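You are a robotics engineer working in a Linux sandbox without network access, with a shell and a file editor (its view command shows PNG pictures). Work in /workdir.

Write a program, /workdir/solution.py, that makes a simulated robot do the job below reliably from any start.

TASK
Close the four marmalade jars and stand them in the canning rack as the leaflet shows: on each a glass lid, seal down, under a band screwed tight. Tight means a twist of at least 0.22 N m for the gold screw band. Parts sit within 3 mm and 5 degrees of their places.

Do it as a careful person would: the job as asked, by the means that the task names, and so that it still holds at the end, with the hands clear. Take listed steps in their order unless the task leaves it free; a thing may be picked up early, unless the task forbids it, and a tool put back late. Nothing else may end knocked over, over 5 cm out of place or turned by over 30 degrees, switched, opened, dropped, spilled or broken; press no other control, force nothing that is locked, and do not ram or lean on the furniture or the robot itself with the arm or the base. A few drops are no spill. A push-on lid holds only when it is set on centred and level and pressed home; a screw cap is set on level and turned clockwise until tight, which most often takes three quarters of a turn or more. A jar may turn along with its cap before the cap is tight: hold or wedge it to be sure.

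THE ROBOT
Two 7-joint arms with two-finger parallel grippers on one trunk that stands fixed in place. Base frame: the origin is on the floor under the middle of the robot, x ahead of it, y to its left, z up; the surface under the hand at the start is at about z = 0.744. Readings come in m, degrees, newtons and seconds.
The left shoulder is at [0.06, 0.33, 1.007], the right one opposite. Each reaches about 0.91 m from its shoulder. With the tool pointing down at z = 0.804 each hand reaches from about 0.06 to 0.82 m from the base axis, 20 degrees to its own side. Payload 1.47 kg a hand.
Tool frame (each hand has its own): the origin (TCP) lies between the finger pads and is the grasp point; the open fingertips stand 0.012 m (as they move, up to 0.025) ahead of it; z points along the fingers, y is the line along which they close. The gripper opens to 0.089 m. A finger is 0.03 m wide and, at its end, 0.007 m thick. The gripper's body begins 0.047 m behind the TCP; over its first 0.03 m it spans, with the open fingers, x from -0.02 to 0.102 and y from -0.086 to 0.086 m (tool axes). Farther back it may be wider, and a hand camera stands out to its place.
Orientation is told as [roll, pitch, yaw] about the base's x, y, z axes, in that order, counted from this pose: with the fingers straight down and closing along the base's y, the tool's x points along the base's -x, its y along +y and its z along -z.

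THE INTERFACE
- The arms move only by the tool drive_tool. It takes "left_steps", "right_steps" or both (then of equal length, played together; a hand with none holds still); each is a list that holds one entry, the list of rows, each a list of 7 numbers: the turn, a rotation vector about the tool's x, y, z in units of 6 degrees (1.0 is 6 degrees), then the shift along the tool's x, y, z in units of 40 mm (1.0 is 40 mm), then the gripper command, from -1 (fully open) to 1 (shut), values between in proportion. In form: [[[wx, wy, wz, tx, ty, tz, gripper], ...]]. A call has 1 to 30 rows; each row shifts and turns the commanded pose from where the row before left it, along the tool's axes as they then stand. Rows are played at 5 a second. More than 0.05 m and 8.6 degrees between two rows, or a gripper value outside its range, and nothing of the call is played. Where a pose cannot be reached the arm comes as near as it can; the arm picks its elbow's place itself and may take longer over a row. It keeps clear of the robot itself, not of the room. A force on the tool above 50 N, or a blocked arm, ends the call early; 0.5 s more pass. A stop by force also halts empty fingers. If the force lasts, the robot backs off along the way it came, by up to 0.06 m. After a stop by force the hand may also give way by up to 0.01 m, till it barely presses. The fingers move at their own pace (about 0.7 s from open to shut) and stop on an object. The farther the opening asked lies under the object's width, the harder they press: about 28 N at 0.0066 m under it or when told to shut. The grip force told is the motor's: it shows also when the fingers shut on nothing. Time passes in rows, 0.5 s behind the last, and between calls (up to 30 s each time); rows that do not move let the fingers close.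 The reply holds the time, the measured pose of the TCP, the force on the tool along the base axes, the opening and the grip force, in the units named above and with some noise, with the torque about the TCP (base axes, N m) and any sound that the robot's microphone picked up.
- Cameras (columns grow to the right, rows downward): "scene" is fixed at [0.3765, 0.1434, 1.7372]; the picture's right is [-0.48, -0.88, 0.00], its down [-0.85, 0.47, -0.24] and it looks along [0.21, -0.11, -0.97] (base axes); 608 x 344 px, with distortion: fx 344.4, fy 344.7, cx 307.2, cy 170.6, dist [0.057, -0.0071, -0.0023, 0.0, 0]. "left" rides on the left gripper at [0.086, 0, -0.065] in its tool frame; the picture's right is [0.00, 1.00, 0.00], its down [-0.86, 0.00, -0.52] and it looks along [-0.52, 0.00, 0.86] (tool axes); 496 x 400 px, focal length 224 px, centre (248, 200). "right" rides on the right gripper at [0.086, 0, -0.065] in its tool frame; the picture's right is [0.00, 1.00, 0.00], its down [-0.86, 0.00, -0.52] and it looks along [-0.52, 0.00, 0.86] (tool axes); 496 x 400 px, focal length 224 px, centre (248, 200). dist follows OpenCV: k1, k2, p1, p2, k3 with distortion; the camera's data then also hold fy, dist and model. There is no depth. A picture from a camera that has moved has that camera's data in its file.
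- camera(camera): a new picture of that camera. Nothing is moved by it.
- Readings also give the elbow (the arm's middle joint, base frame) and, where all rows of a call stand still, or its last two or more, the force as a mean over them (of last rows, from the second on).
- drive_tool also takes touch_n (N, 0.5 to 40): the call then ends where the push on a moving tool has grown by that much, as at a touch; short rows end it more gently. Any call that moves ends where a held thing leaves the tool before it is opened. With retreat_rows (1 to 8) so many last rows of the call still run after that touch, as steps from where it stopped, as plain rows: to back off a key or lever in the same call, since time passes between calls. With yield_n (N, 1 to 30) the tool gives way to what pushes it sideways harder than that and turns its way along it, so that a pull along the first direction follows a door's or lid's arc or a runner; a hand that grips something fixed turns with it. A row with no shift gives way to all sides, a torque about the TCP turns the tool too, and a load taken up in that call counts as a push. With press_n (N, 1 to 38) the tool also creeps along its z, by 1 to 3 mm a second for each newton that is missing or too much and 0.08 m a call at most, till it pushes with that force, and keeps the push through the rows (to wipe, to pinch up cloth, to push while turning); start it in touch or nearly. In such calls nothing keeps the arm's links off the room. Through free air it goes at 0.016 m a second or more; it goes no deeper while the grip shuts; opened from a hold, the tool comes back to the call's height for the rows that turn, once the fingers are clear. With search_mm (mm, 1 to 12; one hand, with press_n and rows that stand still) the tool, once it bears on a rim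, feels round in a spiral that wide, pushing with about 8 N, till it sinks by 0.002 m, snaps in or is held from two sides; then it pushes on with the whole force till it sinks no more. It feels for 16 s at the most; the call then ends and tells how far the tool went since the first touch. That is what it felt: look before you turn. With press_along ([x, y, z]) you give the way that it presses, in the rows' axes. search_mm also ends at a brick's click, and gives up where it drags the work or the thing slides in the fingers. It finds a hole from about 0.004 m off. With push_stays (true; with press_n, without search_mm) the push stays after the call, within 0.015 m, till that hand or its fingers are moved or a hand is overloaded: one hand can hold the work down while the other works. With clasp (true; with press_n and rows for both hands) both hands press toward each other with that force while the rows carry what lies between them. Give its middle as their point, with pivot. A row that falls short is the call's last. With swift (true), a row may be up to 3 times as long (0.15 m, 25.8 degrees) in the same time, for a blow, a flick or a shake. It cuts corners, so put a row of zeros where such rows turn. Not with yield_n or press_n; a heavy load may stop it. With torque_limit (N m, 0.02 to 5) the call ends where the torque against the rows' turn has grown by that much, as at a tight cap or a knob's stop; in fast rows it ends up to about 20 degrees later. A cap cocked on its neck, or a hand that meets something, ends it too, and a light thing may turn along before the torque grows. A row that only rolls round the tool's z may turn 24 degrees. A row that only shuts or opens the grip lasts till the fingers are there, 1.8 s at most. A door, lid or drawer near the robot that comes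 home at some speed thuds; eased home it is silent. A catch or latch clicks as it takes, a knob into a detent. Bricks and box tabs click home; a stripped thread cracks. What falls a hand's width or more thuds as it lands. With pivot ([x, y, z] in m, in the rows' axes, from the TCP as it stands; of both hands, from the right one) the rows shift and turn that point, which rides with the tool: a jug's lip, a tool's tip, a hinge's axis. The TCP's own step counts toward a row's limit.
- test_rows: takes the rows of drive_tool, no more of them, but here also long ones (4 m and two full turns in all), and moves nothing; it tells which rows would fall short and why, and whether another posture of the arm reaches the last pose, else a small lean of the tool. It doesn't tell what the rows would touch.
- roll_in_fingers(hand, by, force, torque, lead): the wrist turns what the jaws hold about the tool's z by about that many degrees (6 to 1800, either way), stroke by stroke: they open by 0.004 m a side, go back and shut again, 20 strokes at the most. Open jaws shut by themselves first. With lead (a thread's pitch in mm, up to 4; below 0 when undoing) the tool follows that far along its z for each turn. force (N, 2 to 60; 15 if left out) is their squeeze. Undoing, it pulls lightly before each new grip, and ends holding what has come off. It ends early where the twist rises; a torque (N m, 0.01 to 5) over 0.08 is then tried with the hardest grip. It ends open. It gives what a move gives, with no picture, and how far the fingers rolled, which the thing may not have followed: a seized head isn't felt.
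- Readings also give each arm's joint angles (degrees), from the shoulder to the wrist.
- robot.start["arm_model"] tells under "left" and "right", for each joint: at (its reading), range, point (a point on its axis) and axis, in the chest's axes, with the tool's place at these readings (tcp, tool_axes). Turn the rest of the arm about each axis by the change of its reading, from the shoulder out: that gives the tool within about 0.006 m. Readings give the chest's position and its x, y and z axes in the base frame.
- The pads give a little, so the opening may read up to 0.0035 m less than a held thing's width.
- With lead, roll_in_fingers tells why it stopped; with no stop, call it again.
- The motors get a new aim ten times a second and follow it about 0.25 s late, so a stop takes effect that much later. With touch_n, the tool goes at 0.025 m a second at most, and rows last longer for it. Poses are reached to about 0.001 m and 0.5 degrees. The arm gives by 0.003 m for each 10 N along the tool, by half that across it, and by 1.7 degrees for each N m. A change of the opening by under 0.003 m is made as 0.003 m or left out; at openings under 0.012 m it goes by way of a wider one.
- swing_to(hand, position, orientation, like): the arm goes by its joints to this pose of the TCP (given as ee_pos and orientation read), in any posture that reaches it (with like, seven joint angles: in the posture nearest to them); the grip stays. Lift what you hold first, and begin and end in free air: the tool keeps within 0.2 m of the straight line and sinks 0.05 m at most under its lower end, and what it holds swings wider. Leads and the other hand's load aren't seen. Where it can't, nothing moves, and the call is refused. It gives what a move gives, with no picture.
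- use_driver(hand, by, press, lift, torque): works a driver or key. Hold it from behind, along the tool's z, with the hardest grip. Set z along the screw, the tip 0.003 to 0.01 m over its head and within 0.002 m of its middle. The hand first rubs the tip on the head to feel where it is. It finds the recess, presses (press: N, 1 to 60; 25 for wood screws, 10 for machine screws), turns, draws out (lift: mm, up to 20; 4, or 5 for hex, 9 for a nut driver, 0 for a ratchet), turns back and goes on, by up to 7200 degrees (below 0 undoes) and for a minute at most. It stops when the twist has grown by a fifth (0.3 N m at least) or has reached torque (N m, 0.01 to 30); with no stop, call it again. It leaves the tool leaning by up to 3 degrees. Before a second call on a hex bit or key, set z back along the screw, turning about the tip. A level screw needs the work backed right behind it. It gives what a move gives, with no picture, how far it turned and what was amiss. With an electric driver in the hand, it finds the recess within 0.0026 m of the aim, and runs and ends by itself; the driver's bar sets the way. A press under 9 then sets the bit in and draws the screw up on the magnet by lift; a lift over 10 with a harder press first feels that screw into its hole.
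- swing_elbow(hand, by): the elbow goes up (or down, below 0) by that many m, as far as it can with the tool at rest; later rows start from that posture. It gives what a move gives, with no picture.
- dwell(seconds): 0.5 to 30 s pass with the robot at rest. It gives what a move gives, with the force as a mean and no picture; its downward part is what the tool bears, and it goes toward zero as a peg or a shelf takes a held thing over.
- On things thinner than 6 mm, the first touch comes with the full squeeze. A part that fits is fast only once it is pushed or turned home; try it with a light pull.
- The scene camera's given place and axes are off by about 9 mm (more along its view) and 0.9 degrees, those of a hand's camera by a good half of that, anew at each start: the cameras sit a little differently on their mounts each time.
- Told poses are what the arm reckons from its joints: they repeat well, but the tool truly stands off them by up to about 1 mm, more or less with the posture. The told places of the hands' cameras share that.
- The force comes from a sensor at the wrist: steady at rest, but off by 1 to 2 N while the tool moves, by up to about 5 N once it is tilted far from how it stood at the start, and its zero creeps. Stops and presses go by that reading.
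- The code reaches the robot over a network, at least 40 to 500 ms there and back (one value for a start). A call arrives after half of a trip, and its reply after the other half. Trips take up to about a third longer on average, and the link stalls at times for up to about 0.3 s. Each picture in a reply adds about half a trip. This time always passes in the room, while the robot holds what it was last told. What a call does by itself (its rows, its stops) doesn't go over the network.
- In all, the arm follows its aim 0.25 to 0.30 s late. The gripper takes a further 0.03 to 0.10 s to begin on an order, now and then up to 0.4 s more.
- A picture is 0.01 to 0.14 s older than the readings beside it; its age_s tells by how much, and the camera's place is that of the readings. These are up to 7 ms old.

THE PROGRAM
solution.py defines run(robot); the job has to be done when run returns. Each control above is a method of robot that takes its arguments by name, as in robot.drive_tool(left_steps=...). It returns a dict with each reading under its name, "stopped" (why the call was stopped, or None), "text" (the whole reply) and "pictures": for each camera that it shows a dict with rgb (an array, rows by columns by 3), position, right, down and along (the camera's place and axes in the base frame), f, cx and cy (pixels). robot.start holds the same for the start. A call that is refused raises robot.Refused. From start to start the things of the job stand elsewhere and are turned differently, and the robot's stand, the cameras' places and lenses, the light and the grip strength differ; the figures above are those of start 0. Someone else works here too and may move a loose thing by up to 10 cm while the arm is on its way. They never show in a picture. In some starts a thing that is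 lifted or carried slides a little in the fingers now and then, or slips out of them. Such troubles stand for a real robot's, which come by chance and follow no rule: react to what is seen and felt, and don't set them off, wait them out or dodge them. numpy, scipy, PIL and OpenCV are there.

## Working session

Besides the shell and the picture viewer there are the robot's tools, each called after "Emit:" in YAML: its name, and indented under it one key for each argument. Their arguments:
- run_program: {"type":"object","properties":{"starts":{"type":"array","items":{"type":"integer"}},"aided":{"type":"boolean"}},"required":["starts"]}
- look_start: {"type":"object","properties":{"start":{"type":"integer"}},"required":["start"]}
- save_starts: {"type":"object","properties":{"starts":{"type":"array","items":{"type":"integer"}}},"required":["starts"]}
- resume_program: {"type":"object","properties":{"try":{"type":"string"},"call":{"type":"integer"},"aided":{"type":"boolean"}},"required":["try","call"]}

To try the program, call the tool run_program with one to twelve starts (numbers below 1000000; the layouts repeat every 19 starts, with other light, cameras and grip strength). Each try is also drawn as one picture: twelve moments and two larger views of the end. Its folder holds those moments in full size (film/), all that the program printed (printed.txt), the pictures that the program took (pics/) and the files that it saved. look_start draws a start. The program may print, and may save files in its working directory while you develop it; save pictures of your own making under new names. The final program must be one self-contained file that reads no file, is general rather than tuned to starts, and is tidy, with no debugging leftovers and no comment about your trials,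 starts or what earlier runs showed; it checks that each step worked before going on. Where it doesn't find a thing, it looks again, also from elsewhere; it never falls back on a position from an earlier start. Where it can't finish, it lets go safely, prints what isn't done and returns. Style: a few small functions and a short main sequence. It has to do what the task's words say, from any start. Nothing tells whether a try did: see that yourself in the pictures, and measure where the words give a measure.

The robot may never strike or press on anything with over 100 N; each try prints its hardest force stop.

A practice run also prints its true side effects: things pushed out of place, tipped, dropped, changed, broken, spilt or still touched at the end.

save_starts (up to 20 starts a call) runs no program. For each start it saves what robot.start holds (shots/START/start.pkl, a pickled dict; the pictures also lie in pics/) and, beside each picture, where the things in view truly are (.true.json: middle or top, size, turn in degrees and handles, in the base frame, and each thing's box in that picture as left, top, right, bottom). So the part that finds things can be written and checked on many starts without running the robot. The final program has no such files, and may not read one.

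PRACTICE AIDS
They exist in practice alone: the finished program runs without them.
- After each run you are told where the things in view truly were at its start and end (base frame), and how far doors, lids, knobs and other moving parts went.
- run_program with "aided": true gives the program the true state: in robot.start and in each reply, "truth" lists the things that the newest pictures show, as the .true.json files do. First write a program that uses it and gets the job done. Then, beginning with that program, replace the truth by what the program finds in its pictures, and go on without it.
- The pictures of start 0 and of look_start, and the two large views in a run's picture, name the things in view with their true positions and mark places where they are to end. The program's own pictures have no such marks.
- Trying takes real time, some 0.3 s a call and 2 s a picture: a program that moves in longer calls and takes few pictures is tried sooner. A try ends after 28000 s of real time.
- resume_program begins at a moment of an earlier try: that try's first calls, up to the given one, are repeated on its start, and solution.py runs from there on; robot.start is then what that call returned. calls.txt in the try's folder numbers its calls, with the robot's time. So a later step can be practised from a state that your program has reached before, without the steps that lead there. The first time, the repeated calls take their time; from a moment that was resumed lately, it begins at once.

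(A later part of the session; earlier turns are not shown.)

Emit:
run_program:
  starts: [1,4,5,6,7,8]
  aided: true

```text
start 1: the program ran to its end; ended at 501 s after 296 calls; force stops 0; side effects: none; picture: runs/013_start1/film.png
truly, at the start (base frame, m): canning rack middle [0.709, -0.073, 0.761], turned -99.0 degrees; marmalade jar middle [0.892, 0.177, 0.773], turned -118.0 degrees; glass jar lid middle [0.516, -0.003, 0.74], turned -103.0 degrees; marmalade jar middle [0.77, 0.107, 0.773], turned -125.0 degrees; glass jar lid middle [0.669, 0.104, 0.74], turned -114.0 degrees; marmalade jar middle [0.719, -0.259, 0.773], turned -89.0 degrees; glass jar lid middle [0.569, 0.07, 0.74], turned -85.0 degrees; marmalade jar middle [0.704, -0.354, 0.773], turned -87.0 degrees; glass jar lid middle [0.683, 0.235, 0.74], turned -64.0 degrees; gold screw band middle [0.501, -0.097, 0.744], turned -102.0 degrees; gold screw band middle [0.611, -0.228, 0.744], turned -107.0 degrees; gold screw band middle [0.59, -0.369, 0.744], turned -89.0 degrees; gold screw band middle [0.476, -0.181, 0.744], turned -85.0 degrees
truly, at the end (base frame, m): 
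put_on_lid: the lid slipped out of the fingers
run_band_down: the fingers missed the closed jar
run_band_down: the closed jar is not where it was
run_band_down: a closed jar is not to be seen
run_band_down: a closed jar is not to be seen
run_band_down: a closed jar is not to be seen
Not done: gave up on run_band_down; 0 of 4 jars are closed and in the rack.

start 4: the program ran to its end; ended at 914 s after 501 calls; force stops 0; side effects: none; picture: runs/013_start4/film.png
truly, at the start (base frame, m): canning rack middle [0.654, -0.016, 0.769], turned -92.0 degrees; marmalade jar middle [0.753, 0.262, 0.782], turned -125.0 degrees; glass jar lid middle [0.497, 0.009, 0.749], turned -72.0 degrees; marmalade jar middle [0.754, 0.175, 0.782], turned -86.0 degrees; glass jar lid middle [0.635, 0.148, 0.749], turned -90.0 degrees; marmalade jar middle [0.708, -0.214, 0.782], turned -91.0 degrees; glass jar lid middle [0.473, 0.112, 0.749], turned -111.0 degrees; marmalade jar middle [0.775, -0.339, 0.782], turned -49.0 degrees; glass jar lid middle [0.526, 0.234, 0.749], turned -117.0 degrees; gold screw band middle [0.451, -0.071, 0.753], turned -98.0 degrees; gold screw band middle [0.596, -0.202, 0.753], turned -85.0 degrees; gold screw band middle [0.616, -0.353, 0.753], turned -68.0 degrees; gold screw band middle [0.493, -0.186, 0.753], turned -66.0 degrees
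truly, at the end (base frame, m): canning rack middle [0.654, -0.016, 0.769], turned -92.0 degrees; marmalade jar middle [0.609, 0.033, 0.786], turned 30.0 degrees; glass jar lid middle [0.606, -0.061, 0.828], turned -125.0 degrees; marmalade jar middle [0.7, -0.065, 0.786], turned 117.0 degrees; glass jar lid middle [0.608, 0.033, 0.828], turned 112.0 degrees; marmalade jar middle [0.702, 0.029, 0.786], turned 124.0 degrees; glass jar lid middle [0.702, 0.029, 0.828], turned 62.0 degrees; marmalade jar middle [0.607, -0.061, 0.786], turned -132.0 degrees; glass jar lid middle [0.699, -0.065, 0.828], turned 74.0 degrees; gold screw band middle [0.702, 0.029, 0.826], turned -16.0 degrees; gold screw band middle [0.609, 0.033, 0.826], turned 26.0 degrees; gold screw band middle [0.607, -0.061, 0.826], turned 75.0 degrees; gold screw band middle [0.7, -0.065, 0.826], turned 38.0 degrees
All four jars are closed and stand in the rack.

start 5: the program ran to its end; ended at 1046 s after 496 calls; force stops 0; side effects: none; picture: runs/013_start5/film.png
truly, at the start (base frame, m): canning rack middle [0.674, -0.013, 0.774], turned -93.0 degrees; marmalade jar middle [0.799, 0.281, 0.787], turned -107.0 degrees; glass jar lid middle [0.512, 0.06, 0.754], turned -86.0 degrees; marmalade jar middle [0.741, 0.165, 0.787], turned -130.0 degrees; glass jar lid middle [0.617, 0.188, 0.754], turned -99.0 degrees; marmalade jar middle [0.699, -0.187, 0.787], turned -91.0 degrees; glass jar lid middle [0.43, 0.076, 0.754], turned -100.0 degrees; marmalade jar middle [0.775, -0.281, 0.787], turned -66.0 degrees; glass jar lid middle [0.505, 0.152, 0.754], turned -96.0 degrees; gold screw band middle [0.455, -0.045, 0.758], turned -108.0 degrees; gold screw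 band middle [0.607, -0.196, 0.758], turned -70.0 degrees; gold screw band middle [0.594, -0.311, 0.758], turned -105.0 degrees; gold screw band middle [0.522, -0.229, 0.758], turned -83.0 degrees
truly, at the end (base frame, m): canning rack middle [0.674, -0.013, 0.774], turned -93.0 degrees; marmalade jar middle [0.627, -0.058, 0.791], turned 41.0 degrees; glass jar lid middle [0.631, 0.035, 0.833], turned 121.0 degrees; marmalade jar middle [0.718, -0.062, 0.791], turned 27.0 degrees; glass jar lid middle [0.628, -0.059, 0.833], turned 91.0 degrees; marmalade jar middle [0.725, 0.031, 0.791], turned 127.0 degrees; glass jar lid middle [0.724, 0.032, 0.833], turned 129.0 degrees; marmalade jar middle [0.63, 0.035, 0.791], turned -147.0 degrees; glass jar lid middle [0.718, -0.062, 0.833], turned 102.0 degrees; gold screw band middle [0.725, 0.031, 0.831], turned 22.0 degrees; gold screw band middle [0.63, 0.035, 0.831], turned 77.0 degrees; gold screw band middle [0.627, -0.058, 0.831], turned -5.0 degrees; gold screw band middle [0.718, -0.062, 0.831], turned 6.0 degrees
All four jars are closed and stand in the rack.

start 6: the program ran to its end; ended at 911 s after 505 calls; force stops 0; side effects: none; picture: runs/013_start6/film.png
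truly, at the start (base frame, m): canning rack middle [0.71, -0.045, 0.776], turned -96.0 degrees; marmalade jar middle [0.757, 0.239, 0.789], turned -112.0 degrees; glass jar lid middle [0.546, 0.013, 0.756], turned -104.0 degrees; marmalade jar middle [0.781, 0.129, 0.789], turned -124.0 degrees; glass jar lid middle [0.7, 0.14, 0.756], turned -102.0 degrees; marmalade jar middle [0.722, -0.223, 0.789], turned -85.0 degrees; glass jar lid middle [0.563, 0.183, 0.756], turned -102.0 degrees; marmalade jar middle [0.696, -0.349, 0.789], turned -75.0 degrees; glass jar lid middle [0.634, 0.179, 0.756], turned -103.0 degrees; gold screw band middle [0.49, -0.064, 0.76], turned -91.0 degrees; gold screw band middle [0.616, -0.219, 0.76], turned -109.0 degrees; gold screw band middle [0.597, -0.305, 0.76], turned -96.0 degrees; gold screw band middle [0.502, -0.21, 0.76], turned -96.0 degrees
truly, at the end (base frame, m): canning rack middle [0.71, -0.045, 0.776], turned -96.0 degrees; marmalade jar middle [0.667, 0.007, 0.793], turned 78.0 degrees; glass jar lid middle [0.761, -0.005, 0.835], turned 77.0 degrees; marmalade jar middle [0.75, -0.097, 0.793], turned 81.0 degrees; glass jar lid middle [0.75, -0.096, 0.835], turned 117.0 degrees; marmalade jar middle [0.761, -0.004, 0.793], turned 173.0 degrees; glass jar lid middle [0.667, 0.007, 0.835], turned 82.0 degrees; marmalade jar middle [0.659, -0.086, 0.793], turned -158.0 degrees; glass jar lid middle [0.658, -0.085, 0.835], turned 119.0 degrees; gold screw band middle [0.761, -0.004, 0.832], turned 42.0 degrees; gold screw band middle [0.667, 0.007, 0.832], turned 17.0 degrees; gold screw band middle [0.659, -0.086, 0.832], turned 31.0 degrees; gold screw band middle [0.75, -0.097, 0.832], turned 33.0 degrees
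fetch_jar: the jar is not between the fingers
fetch_jar: the jar is not where it was
All four jars are closed and stand in the rack.

start 7: the program ran to its end; ended at 870 s after 503 calls; force stops 0; side effects: none; picture: runs/013_start7/film.png
truly, at the start (base frame, m): canning rack middle [0.697, -0.007, 0.775], turned -93.0 degrees; marmalade jar middle [0.858, 0.235, 0.788], turned -106.0 degrees; glass jar lid middle [0.515, 0.027, 0.755], turned -93.0 degrees; marmalade jar middle [0.745, 0.174, 0.788], turned -116.0 degrees; glass jar lid middle [0.632, 0.177, 0.755], turned -84.0 degrees; marmalade jar middle [0.765, -0.2, 0.788], turned -80.0 degrees; glass jar lid middle [0.538, 0.18, 0.755], turned -64.0 degrees; marmalade jar middle [0.793, -0.3, 0.788], turned -62.0 degrees; glass jar lid middle [0.749, 0.272, 0.755], turned -128.0 degrees; gold screw band middle [0.531, -0.051, 0.759], turned -82.0 degrees; gold screw band middle [0.668, -0.194, 0.759], turned -77.0 degrees; gold screw band middle [0.625, -0.307, 0.759], turned -114.0 degrees; gold screw band middle [0.567, -0.18, 0.759], turned -79.0 degrees
truly, at the end (base frame, m): canning rack middle [0.697, -0.007, 0.775], turned -93.0 degrees; marmalade jar middle [0.649, -0.052, 0.792], turned 78.0 degrees; glass jar lid middle [0.742, -0.055, 0.834], turned 84.0 degrees; marmalade jar middle [0.748, 0.038, 0.792], turned 74.0 degrees; glass jar lid middle [0.652, 0.042, 0.834], turned 102.0 degrees; marmalade jar middle [0.742, -0.055, 0.792], turned 173.0 degrees; glass jar lid middle [0.748, 0.038, 0.834], turned 162.0 degrees; marmalade jar middle [0.653, 0.042, 0.792], turned 168.0 degrees; glass jar lid middle [0.648, -0.052, 0.834], turned 102.0 degrees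; gold screw band middle [0.742, -0.055, 0.832], turned -17.0 degrees; gold screw band middle [0.653, 0.042, 0.832], turned 23.0 degrees; gold screw band middle [0.649, -0.052, 0.832], turned 14.0 degrees; gold screw band middle [0.748, 0.038, 0.832], turned 47.0 degrees
All four jars are closed and stand in the rack.

start 8: the program ran to its end; ended at 885 s after 513 calls; force stops 0; side effects: none; picture: runs/013_start8/film.png
truly, at the start (base frame, m): canning rack middle [0.713, -0.091, 0.763], turned -83.0 degrees; marmalade jar middle [0.781, 0.169, 0.775], turned -72.0 degrees; glass jar lid middle [0.5, -0.064, 0.742], turned -67.0 degrees; marmalade jar middle [0.694, 0.103, 0.775], turned -96.0 degrees; glass jar lid middle [0.607, 0.064, 0.742], turned -87.0 degrees; marmalade jar middle [0.786, -0.271, 0.775], turned -69.0 degrees; glass jar lid middle [0.537, 0.027, 0.742], turned -97.0 degrees; marmalade jar middle [0.755, -0.423, 0.775], turned -83.0 degrees; glass jar lid middle [0.497, 0.13, 0.742], turned -104.0 degrees; gold screw band middle [0.543, -0.136, 0.746], turned -83.0 degrees; gold screw band middle [0.704, -0.272, 0.746], turned -79.0 degrees; gold screw band middle [0.628, -0.394, 0.746], turned -91.0 degrees; gold screw band middle [0.458, -0.183, 0.746], turned -95.0 degrees
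truly, at the end (base frame, m): canning rack middle [0.713, -0.091, 0.763], turned -83.0 degrees; marmalade jar middle [0.662, -0.05, 0.779], turned 118.0 degrees; glass jar lid middle [0.755, -0.039, 0.821], turned 118.0 degrees; marmalade jar middle [0.755, -0.039, 0.779], turned 67.0 degrees; glass jar lid middle [0.674, -0.142, 0.821], turned 136.0 degrees; marmalade jar middle [0.767, -0.131, 0.779], turned -178.0 degrees; glass jar lid middle [0.767, -0.132, 0.821], turned 118.0 degrees; marmalade jar middle [0.674, -0.143, 0.779], turned -179.0 degrees; glass jar lid middle [0.662, -0.05, 0.821], turned 122.0 degrees; gold screw band middle [0.767, -0.131, 0.819], turned 94.0 degrees; gold screw band middle [0.662, -0.05, 0.819], turned 48.0 degrees; gold screw band middle [0.674, -0.143, 0.819], turned 24.0 degrees; gold screw band middle [0.755, -0.039, 0.819], turned -2.0 degrees
All four jars are closed and stand in the rack.
```

```bash
cd /workdir && ./S 013 && wc -l src/*.py && cat src/c_job.py
```

```text
== 013_start1 ey 0.45 {'jar': (1.3, 1.3), 'lid': (0.2, 0.2), 'band': (5.1, 5.1)}
    94 put_on_lid: the lid slipped out of the fingers | l 165.2 put_on_lid.set_on_jar.carry.move [0.516, -0.0028, 0.826] [0.2, 0.2, 83.8]
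    149 run_band_down: the fingers missed the closed jar | r 244.8 run_band_down.grip.set_fingers [0.3974, 0.0001, 0.8276] [0.3, 0.2, -7.6]
    156 run_band_down: the closed jar is not where it was | r 251.1 run_band_down.confirm.look [0.4001, 0.0009, 0.9023] [-0.1, 0.1, -7.6]
    208 run_band_down: a closed jar is not to be seen | r 334.6 run_band_down.current_jar.search.look [0.7597, -0.3494, 0.9526] [0.0, 29.6, 178.4]
    259 run_band_down: a closed jar is not to be seen | r 414.0 run_band_down.current_jar.search.look [0.7605, -0.3487, 0.9527] [0.0, 30.1, 178.6]
    310 run_band_down: a closed jar is not to be seen | r 497.2 run_band_down.current_jar.search.look [0.7601, -0.3477, 0.9524] [0.0, 30.1, 178.5]
    313 Not done: gave up on run_band_down; 0 of 4 jars are closed and in the rack. | l 501.4 back_off.release.set_fingers [0.5002, 0.2998, 0.9334] [-0.1, 0.2, -179.9]
== 013_start4 ey 0.37 {'jar': (0.4, 0.7), 'lid': (-0.2, 0.1), 'band': (-0.3, -0.0), 'clos': (-0.4, -0.2)}
== 013_start5 ey 0.36 {'jar': (-0.2, 0.4), 'lid': (-0.2, 1.4), 'band': (-0.5, 4.9), 'clos': (-0.2, 0.3)}
== 013_start6 ey 0.37 {'jar': (-0.1, 0.5), 'lid': (-0.0, 0.1), 'band': (-0.5, -0.0), 'clos': (0.0, 1.1)}
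    189 fetch_jar: the jar is not between the fingers | r 323.5 fetch_jar.move_to_work_spot.pick.take [0.6886, -0.3495, 0.8143] [0.4, 29.8, 178.2]
    196 fetch_jar: the jar is not where it was | r 329.8 fetch_jar.move_to_work_spot.pick.confirm.look [0.6887, -0.3495, 0.8831] [-0.2, 29.8, 177.9]
== 013_start7 ey 0.37 {'jar': (0.4, 4.7), 'lid': (-0.4, 0.9), 'band': (-0.3, 0.1), 'clos': (-0.1, 0.1)}
== 013_start8 ey 0.37 {'jar': (0.3, 0.4), 'lid': (-0.1, 0.4), 'band': (-0.6, 0.0), 'clos': (-0.3, -0.0)}
  223 src/a_vision.py
  156 src/b_hand.py
  390 src/c_job.py
   42 src/z_spy.py
  811 total


# ---------------------------------------------------------------- the table and what is on it

HOVER = 0.135  # a TCP height at which the fingers clear everything on the table


class Bench:
    """Both hands and what their cameras have shown of the table."""

    def __init__(self, robot):
        self.robot = robot
        self.hands = self.left, self.right = Hand(robot, "left"), Hand(robot, "right")
        self.table = 0.744
        self.things = []  # the loose things on the table
        self.rack, self.cups, self.racked = None, [], 0
        self.jar = None  # the jar being closed

    def at(self, point, height):
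        return np.array([point[0], point[1], self.table + height])

    def look(self, hand):
        """Take a picture and bring the list of things up to date; give the view and its finds."""
        view = View(hand.picture(), hand.mount)
        seen = [Thing(kind, fit.foot) for kind in (JAR, LID, BAND, LIDDED, CLOSED)
                for fit in detect(view, kind, self.table) if apart(fit.foot, self.rack.foot) > PLATE_RADIUS]
        self.things = seen + [old for old in self.things if view.share(old, 0.02, "table") < 0.8
                              and all(apart(old.foot, new.foot) > 0.03 for new in seen)]
        return view, seen

    def hover(self, hand, point, height=0.22):
        """Bring a camera straight over a point, or as near to that as the arm reaches."""
        heading = hand.outward(point)
        position = self.at(point, height) - 0.04 * way(heading)
        while not hand.reaches(position, heading, 30):
            position -= 0.01 * way(heading)
        self.make_room(hand)
        hand.move(position, heading, 30)

    def note_rack(self, view):
        """Update the rack's place from a view; tell whether it showed the rack."""
        found = detect_rack(view, self.table)
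        if found:
            foot, turn = found
            self.rack = Thing(RACK, foot)
            self.cups = foot + UP * PLATE_TOP + CUP_CIRCLE * way(turn + np.array([45, -45, 135, -135]))
        return bool(found)

    def forget(self, thing):
        self.things = [other for other in self.things if apart(other.foot, thing.foot) > 0.02]

    def loose(self, kind):
        return [thing for thing in self.things if thing.kind is kind]

    def search(self, kind, count=1):
        """The loose things of a kind, after looking all round the table if too few are known."""
        for (x, y), hand in product(((0.48, 0.1), (0.72, 0.25), (0.5, 0.35), (0.34, 0.05),
                                     (0.62, 0.08), (0.8, 0.35)), self.hands):
            if len(self.loose(kind)) >= count:
                break
            if not hand.load:
                self.hover(hand, (x, y * hand.side))
                self.look(hand)
        if len(self.loose(kind)) < count:
            raise Mishap(f"a {kind.name} is not to be seen")
        return self.loose(kind)

    def confirm(self, hand, thing):
        """Look at a thing where it is expected; give the view and the thing as it is now."""
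        self.forget(thing)
        view, seen = self.look(hand)
        for new in seen:
            if new.kind is thing.kind and apart(new.foot, thing.foot) < 0.015:
                return view, new
        raise Mishap(f"the {thing.kind.name} is not where it was")

    def current_jar(self):
        """The jar being closed, wherever it has got to."""
        self.jar = min(self.search(self.jar.kind), key=lambda t: apart(t.foot, self.jar.foot))
        return self.jar

    def note_jar(self, kind, point):
        self.jar = Thing(kind, self.at(point, 0))
        self.forget(self.jar)
        self.things.append(self.jar)

    def clearance(self, points, but=None):
        """The least gap between points and the known things, each taken as a cylinder."""
        things = [self.rack, *self.things, *(Thing(CLOSED, cup) for cup in self.cups[:self.racked])]
        return min(np.maximum(apart(points, t.foot) - t.kind.radius,
                              points[..., 2] - self.table - t.kind.height).min()
                   for t in things if not but or apart(t.foot, but.foot) > 0.02)

    def make_room(self, hand):
        """Send the other hand aside unless it is there."""
        other = self.right if hand is self.left else self.left
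        if not other.load and apart(other.position, [0.5, 0.3 * other.side, 0]) > 0.02:
            other.rest(self.table)


# ---------------------------------------------------------------- picking and placing

def grasp_point(thing, heading, lean):
    """The TCP's place for taking a thing."""
    if thing.kind is JAR:
        return thing.foot + UP * 0.056 - 0.012 * tool_axes(heading, lean)[:, 2]
    if thing.kind is CLOSED:
        return thing.foot + UP * 0.0835 - 0.01 * tool_axes(heading, lean)[:, 2]
    tilt = np.radians(lean)
    height = fingertip(2 * thing.kind.radius) * np.cos(tilt) + 0.012 * np.sin(tilt) + 0.0055
    return thing.foot + UP * height - np.tan(tilt) * (height - 0.011) * way(heading)


def grasp_opening(kind):
    return 2 * kind.radius + (0.02 if kind is JAR else 0.014)


def plan_grasp(bench, hand, thing, heading=None):
    """The cheapest (cost, heading, lean) for a grasp: in reach, clear of the neighbours,
    with little lean and near the heading wished for."""
    outward = hand.outward(thing.foot)
    wish = outward if heading is None else heading
    hull, options = gripper_hull(grasp_opening(thing.kind)), [(np.inf, 0, 0)]
    for lean in (0, 10, 20, 30) if thing.kind in (LID, BAND) else (30, 40, 50, 60):
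        for heading in outward + (np.arange(-75, 76, 15) if lean else np.arange(-135, 136, 15)):
            point = grasp_point(thing, heading, lean)
            if hand.reaches(point, heading, lean) and hand.reaches(bench.at(point, HOVER), heading, lean):
                gap = bench.clearance(point + hull @ tool_axes(heading, lean).T, but=thing)
                options.append((3e4 * max(0.012 - gap, 0) + 6 * lean + abs(heading - wish), heading, lean))
    return min(options)


def pick(bench, hand, thing, heading=None):
    """Take hold of a thing on the table."""
    cost, heading, lean = plan_grasp(bench, hand, thing, heading)
    if np.isinf(cost):
        bench.forget(thing)
        raise Mishap(f"the {thing.kind.name} is out of reach")
    bench.make_room(hand)
    hand.opening = grasp_opening(thing.kind)
    hand.move(bench.at(grasp_point(thing, heading, lean), max(HOVER, thing.kind.height + 0.055)), heading, lean)
    _, thing = bench.confirm(hand, thing)
    if hand.lower(grasp_point(thing, heading, lean), min(thing.kind.height, 0.045)) > 0.004:
        raise Mishap(f"the fingers met something on their way to the {thing.kind.name}")
    take(bench, hand, thing)


def take(bench, hand, thing):
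    """Shut the fingers on a thing, once the camera shows it between them."""
    view = View(hand.picture(), hand.mount)
    radius, tint, _ = thing.kind.tints[0]
    if view.share(thing, radius, tint) < 0.5:
        raise Mishap(f"the {thing.kind.name} is not between the fingers")
    hand.grip(thing.kind)
    hand.load = Thing(thing.kind, hand.axes.T @ (thing.foot - hand.position) * [1, 0, 1])
    hand.load_seen = hand.sight(view, thing)
    bench.forget(thing)


def carry(bench, hand, goal, heading, lowest=0.02):
    """Carry the load until its foot is over a goal, as low as the things on the way allow."""
    start = hand.load_foot
    hull = np.vstack([(gripper_hull(2 * hand.load.kind.radius) - hand.load.foot) @ hand.axes.T,
                      hand.load.kind.radius * SPOKES])
    turns = Rotation.from_euler("z", np.linspace(0, heading - hand.heading, 25)[:, None], degrees=True)
    swept = hull @ turns.inv().as_matrix() + np.linspace(bench.at(start, 0), bench.at(goal, 0), 25)[:, None]
    height = next((h for h in np.arange(lowest, 0.115, 0.005) if bench.clearance(swept + UP * h) > 0.014), 0.115)
    hand.move(hand.position + bench.at(start, height) - start, step=0.02)
    hand.move(bench.at(goal, height) - tool_axes(heading, hand.lean) @ hand.load.foot, heading, step=0.035)


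def place(hand, foot, gap):
    """Bring the load over a place and feel it down; tell how far above the place it ends."""
    hand.move(hand.position + (foot - hand.load_foot) * [1, 1, 0], step=0.035)
    return hand.lower(hand.position + foot - hand.load_foot, gap, beyond=0.008)


def room_to_work(bench, foot, but=None):
    """The free space about a jar at this foot and about the left hand that holds it."""
    return bench.clearance(foot + np.outer([0, 0.06, 0.12], way(90)), but)


def move_to_work_spot(bench, hand, jar):
    """Take a jar to a free spot between the arms."""
    if not hand.load:
        pick(bench, hand, jar)
    spots = [bench.at((bench.rack.foot[0] - back, y), 0)
             for back, y in product((0.31, 0.33, 0.35, 0.37), np.arange(-0.06, 0.061, 0.02))]
    spot = max(spots, key=lambda p: min(room_to_work(bench, p), 0.065) + 0.1 * (p[0] - abs(p[1])))
    carry(bench, hand, spot, hand.outward(spot))
    if place(hand, spot, 0.012) > 0.011:
        raise Mishap("the jar met something above the table")
    hand.set_fingers(0.08)
    bench.note_jar(jar.kind, spot)
    hand.rise(bench.table + HOVER)


def set_on_jar(bench, hand, kind, heading, seat, rim):
    """Fetch a lid or a band and lower it onto the jar: past the height at which it would
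    catch on the rim, down to its seat."""
    jar = bench.current_jar()
    if not hand.load:
        pick(bench, hand, min(bench.search(kind), key=lambda t: plan_grasp(bench, hand, t, heading)[0]
                              + 300 * apart(t.foot, jar.foot)), heading)
    bench.make_room(hand)
    carry(bench, hand, jar.foot - 0.06 * way(heading), heading, lowest=0.105)
    view, bench.jar = bench.confirm(hand, jar)
    hand.check_load(view)
    if place(hand, bench.jar.foot + UP * seat, rim - seat + 0.006) > 0.7 * (rim - seat):
        hand.play([[0] * 6] * 3, press_n=4, search_mm=4, press_along=(hand.axes.T @ -UP).tolist())
    if hand.load_foot[2] - bench.table - seat > 0.7 * (rim - seat):
        raise Mishap(f"the {kind.name} caught on the rim")
    hand.release()


# ---------------------------------------------------------------- the steps of the job

def calibrate(bench):
    """Find the table's height and how the hand cameras sit, from views all round."""
    shots = []
    for camera, hand in enumerate(bench.hands):
        bench.make_room(hand)
        hand.rest(bench.table)
        for x, y, height, turn, lean in ((0.68, 0.24, 0.24, 0, 30), (0.56, 0, 0.15, 0, 30),
                                         (0.52, 0.07, 0.17, -130, 0), (0.52, 0.07, 0.15, -45, 0),
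                                         (0.52, 0.07, 0.17, 45, 0), (0.52, 0.07, 0.15, 130, 0)):
            position = bench.at((x, y * hand.side), height)
            hand.move(position, hand.outward(position) + turn * hand.side, lean)
            shots.append((camera, hand.picture()))
    bench.left.mount, bench.right.mount, bench.table = calibration(shots, bench.table)


def find_rack(bench):
    """Look down on the rack; tell for each cup whether a closed jar stands upright in it."""
    x, y = bench.rack.foot[:2] if bench.rack else (0.7, 0)
    for ahead, aside in ((-0.04, 0), (-0.1, 0.1), (-0.1, -0.1), (0.05, 0)):
        bench.hover(bench.right, (x + ahead, y + aside), 0.18)
        view = View(bench.right.picture(), bench.right.mount)
        if bench.note_rack(view):
            tops = detect(view, CLOSED, bench.table + PLATE_TOP, slack=0.04)
            return [any(apart(cup, top.foot) < 0.005 for top in tops) for cup in bench.cups]
    raise Mishap("the rack is not to be seen")


def find_parts(bench):
    for kind in (JAR, LID, BAND):
        bench.search(kind, len(bench.cups))


def fetch_jar(bench):
    for hand in bench.hands:
        if hand.load:
            return move_to_work_spot(bench, hand, hand.load)
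    jar = min(bench.search(JAR), key=lambda t: apart(t.foot, bench.rack.foot - 0.35 * way(0)))
    move_to_work_spot(bench, bench.left if jar.foot[1] > bench.rack.foot[1] else bench.right, jar)


def put_on_lid(bench):
    set_on_jar(bench, bench.left, LID, -90, seat=0.075, rim=0.080)
    bench.note_jar(LIDDED, bench.jar.foot)


def put_on_band(bench):
    set_on_jar(bench, bench.right, BAND, 110, seat=0.074, rim=0.087)
    bench.note_jar(CLOSED, bench.jar.foot)


def run_band_down(bench):
    """Spin the band down its thread until the jar turns along."""
    hand, jar = bench.right, bench.current_jar()
    heading = hand.outward(jar.foot) + 128
    if hand.position[2] > bench.table + 0.12:
        bench.make_room(hand)
        hand.move(bench.at(jar.foot, 0.17), heading, 0)
        _, jar = bench.confirm(hand, jar)
        hand.lower(jar.foot + UP * 0.099, 0.025)
    for _ in range(2):
        hand.move(jar.foot + UP * 0.099, heading, 0)
        hand.grip(CLOSED)
        hand.play([[0, 0, 16, 0, 0, 0]] * 16, press_n=6, torque_limit=0.2)
        hand.release()
    hand.rise(bench.table + 0.15)


def hold_jar(bench):
    """Hold the jar's body with the left hand and its band with the right one."""
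    left, right, jar = bench.left, bench.right, bench.current_jar()
    if right.load or room_to_work(bench, jar.foot, but=jar) < 0.035:
        move_to_work_spot(bench, right, jar)
        jar = bench.jar
    bench.make_room(right)
    right.opening, left.opening = 0.078, 0.085
    right.move(bench.at(jar.foot - 0.08 * way(105), 0.15), 105, 30)
    left.move(bench.at(jar.foot + 0.05 * way(90), 0.145), 90, -45)
    _, jar = bench.confirm(right, jar)
    body = jar.foot + 0.0125 * way(90) + UP * 0.044
    if left.lower(body, 0.075) > 0.004:
        raise Mishap("the fingers met something on their way to the jar")
    left.grip(JAR)
    _, bench.jar = bench.confirm(right, jar)
    band = grasp_point(bench.jar, 105, 30)
    right.move(bench.at(band, 0.14))
    if right.lower(band, 0.025) > 0.004:
        raise Mishap("the fingers met something on their way to the band")


def twist_on_band(bench):
    """The twist between the two hands in N m, as the mean of both wrists' readings."""
    reply = bench.right.reply
    return (reply["right_ft_torque"][2] - reply["left_ft_torque"][2]) / 2


def tighten(bench):
    """Turn the band against the held jar until the twist is well over the 0.22 N m asked."""
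    hold_jar(bench)
    hand, foot, unloaded = bench.right, bench.jar.foot, twist_on_band(bench)
    for _ in range(20):
        hand.grip(CLOSED)
        if hand.twist(foot, 30, torque_limit=0.35):
            for _ in range(10):
                hand.twist(foot, 1)
                if twist_on_band(bench) - unloaded > 0.45:
                    take(bench, hand, bench.jar)
                    bench.left.set_fingers(0.085)
                    bench.left.move(bench.at(foot + 0.06 * way(90), 0.13))
                    return
        hand.release()
        hand.move(grasp_point(bench.jar, 105, 30), 105, 30)
    raise Mishap("the band does not get tight")


def lower_into_cup(bench, hand):
    cup = bench.cups[bench.racked]
    heading = hand.outward(cup)
    bench.make_room(hand)
    carry(bench, hand, cup - 0.06 * way(heading), heading)
    view = View(hand.picture(), hand.mount)
    hand.check_load(view)
    if not bench.note_rack(view) or apart(cup, bench.cups[bench.racked]) > 0.015:
        raise Mishap("the rack is not where it was")
    if place(hand, bench.cups[bench.racked], 0.034) > 0.006:
        raise Mishap("the jar caught on the cup")
    hand.release()
    hand.rise(bench.table + 0.15)


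def stand_in_rack(bench):
    """Stand the closed jar in the next cup, the far ones first."""
    if bench.right.load:
        lower_into_cup(bench, bench.right)
    if not find_rack(bench)[bench.racked]:
        pick(bench, bench.right, bench.current_jar())
        raise Mishap("the jar had to be taken again")
    bench.racked += 1


def finish(bench):
    if not all(find_rack(bench)):
        raise Mishap("not every cup shows a closed jar standing upright")
    bench.right.rest(bench.table)


def back_off(bench):
    """Open the hands that carry nothing and lift both clear."""
    for hand in reversed(bench.hands):
        if not hand.load:
            hand.release()
        hand.rise(bench.table + 0.15)


def persist(bench, step):
    """Do a step, beginning it anew when something goes amiss."""
    for _ in range(5):
        try:
            return step(bench)
        except (Mishap, bench.robot.Refused) as trouble:
            print(f"{step.__name__}: {trouble}")
            back_off(bench)
    raise Mishap(f"gave up on {step.__name__}")


def run(robot):
    bench = Bench(robot)
    one_jar = [fetch_jar, put_on_lid, put_on_band, run_band_down, tighten, stand_in_rack]
    try:
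        for step in [calibrate, find_rack, find_parts, *one_jar * 4, finish]:
            persist(bench, step)
        print("All four jars are closed and stand in the rack.")
    except (Mishap, robot.Refused) as trouble:
        print(f"Not done: {trouble}; {bench.racked} of 4 jars are closed and in the rack.")
```

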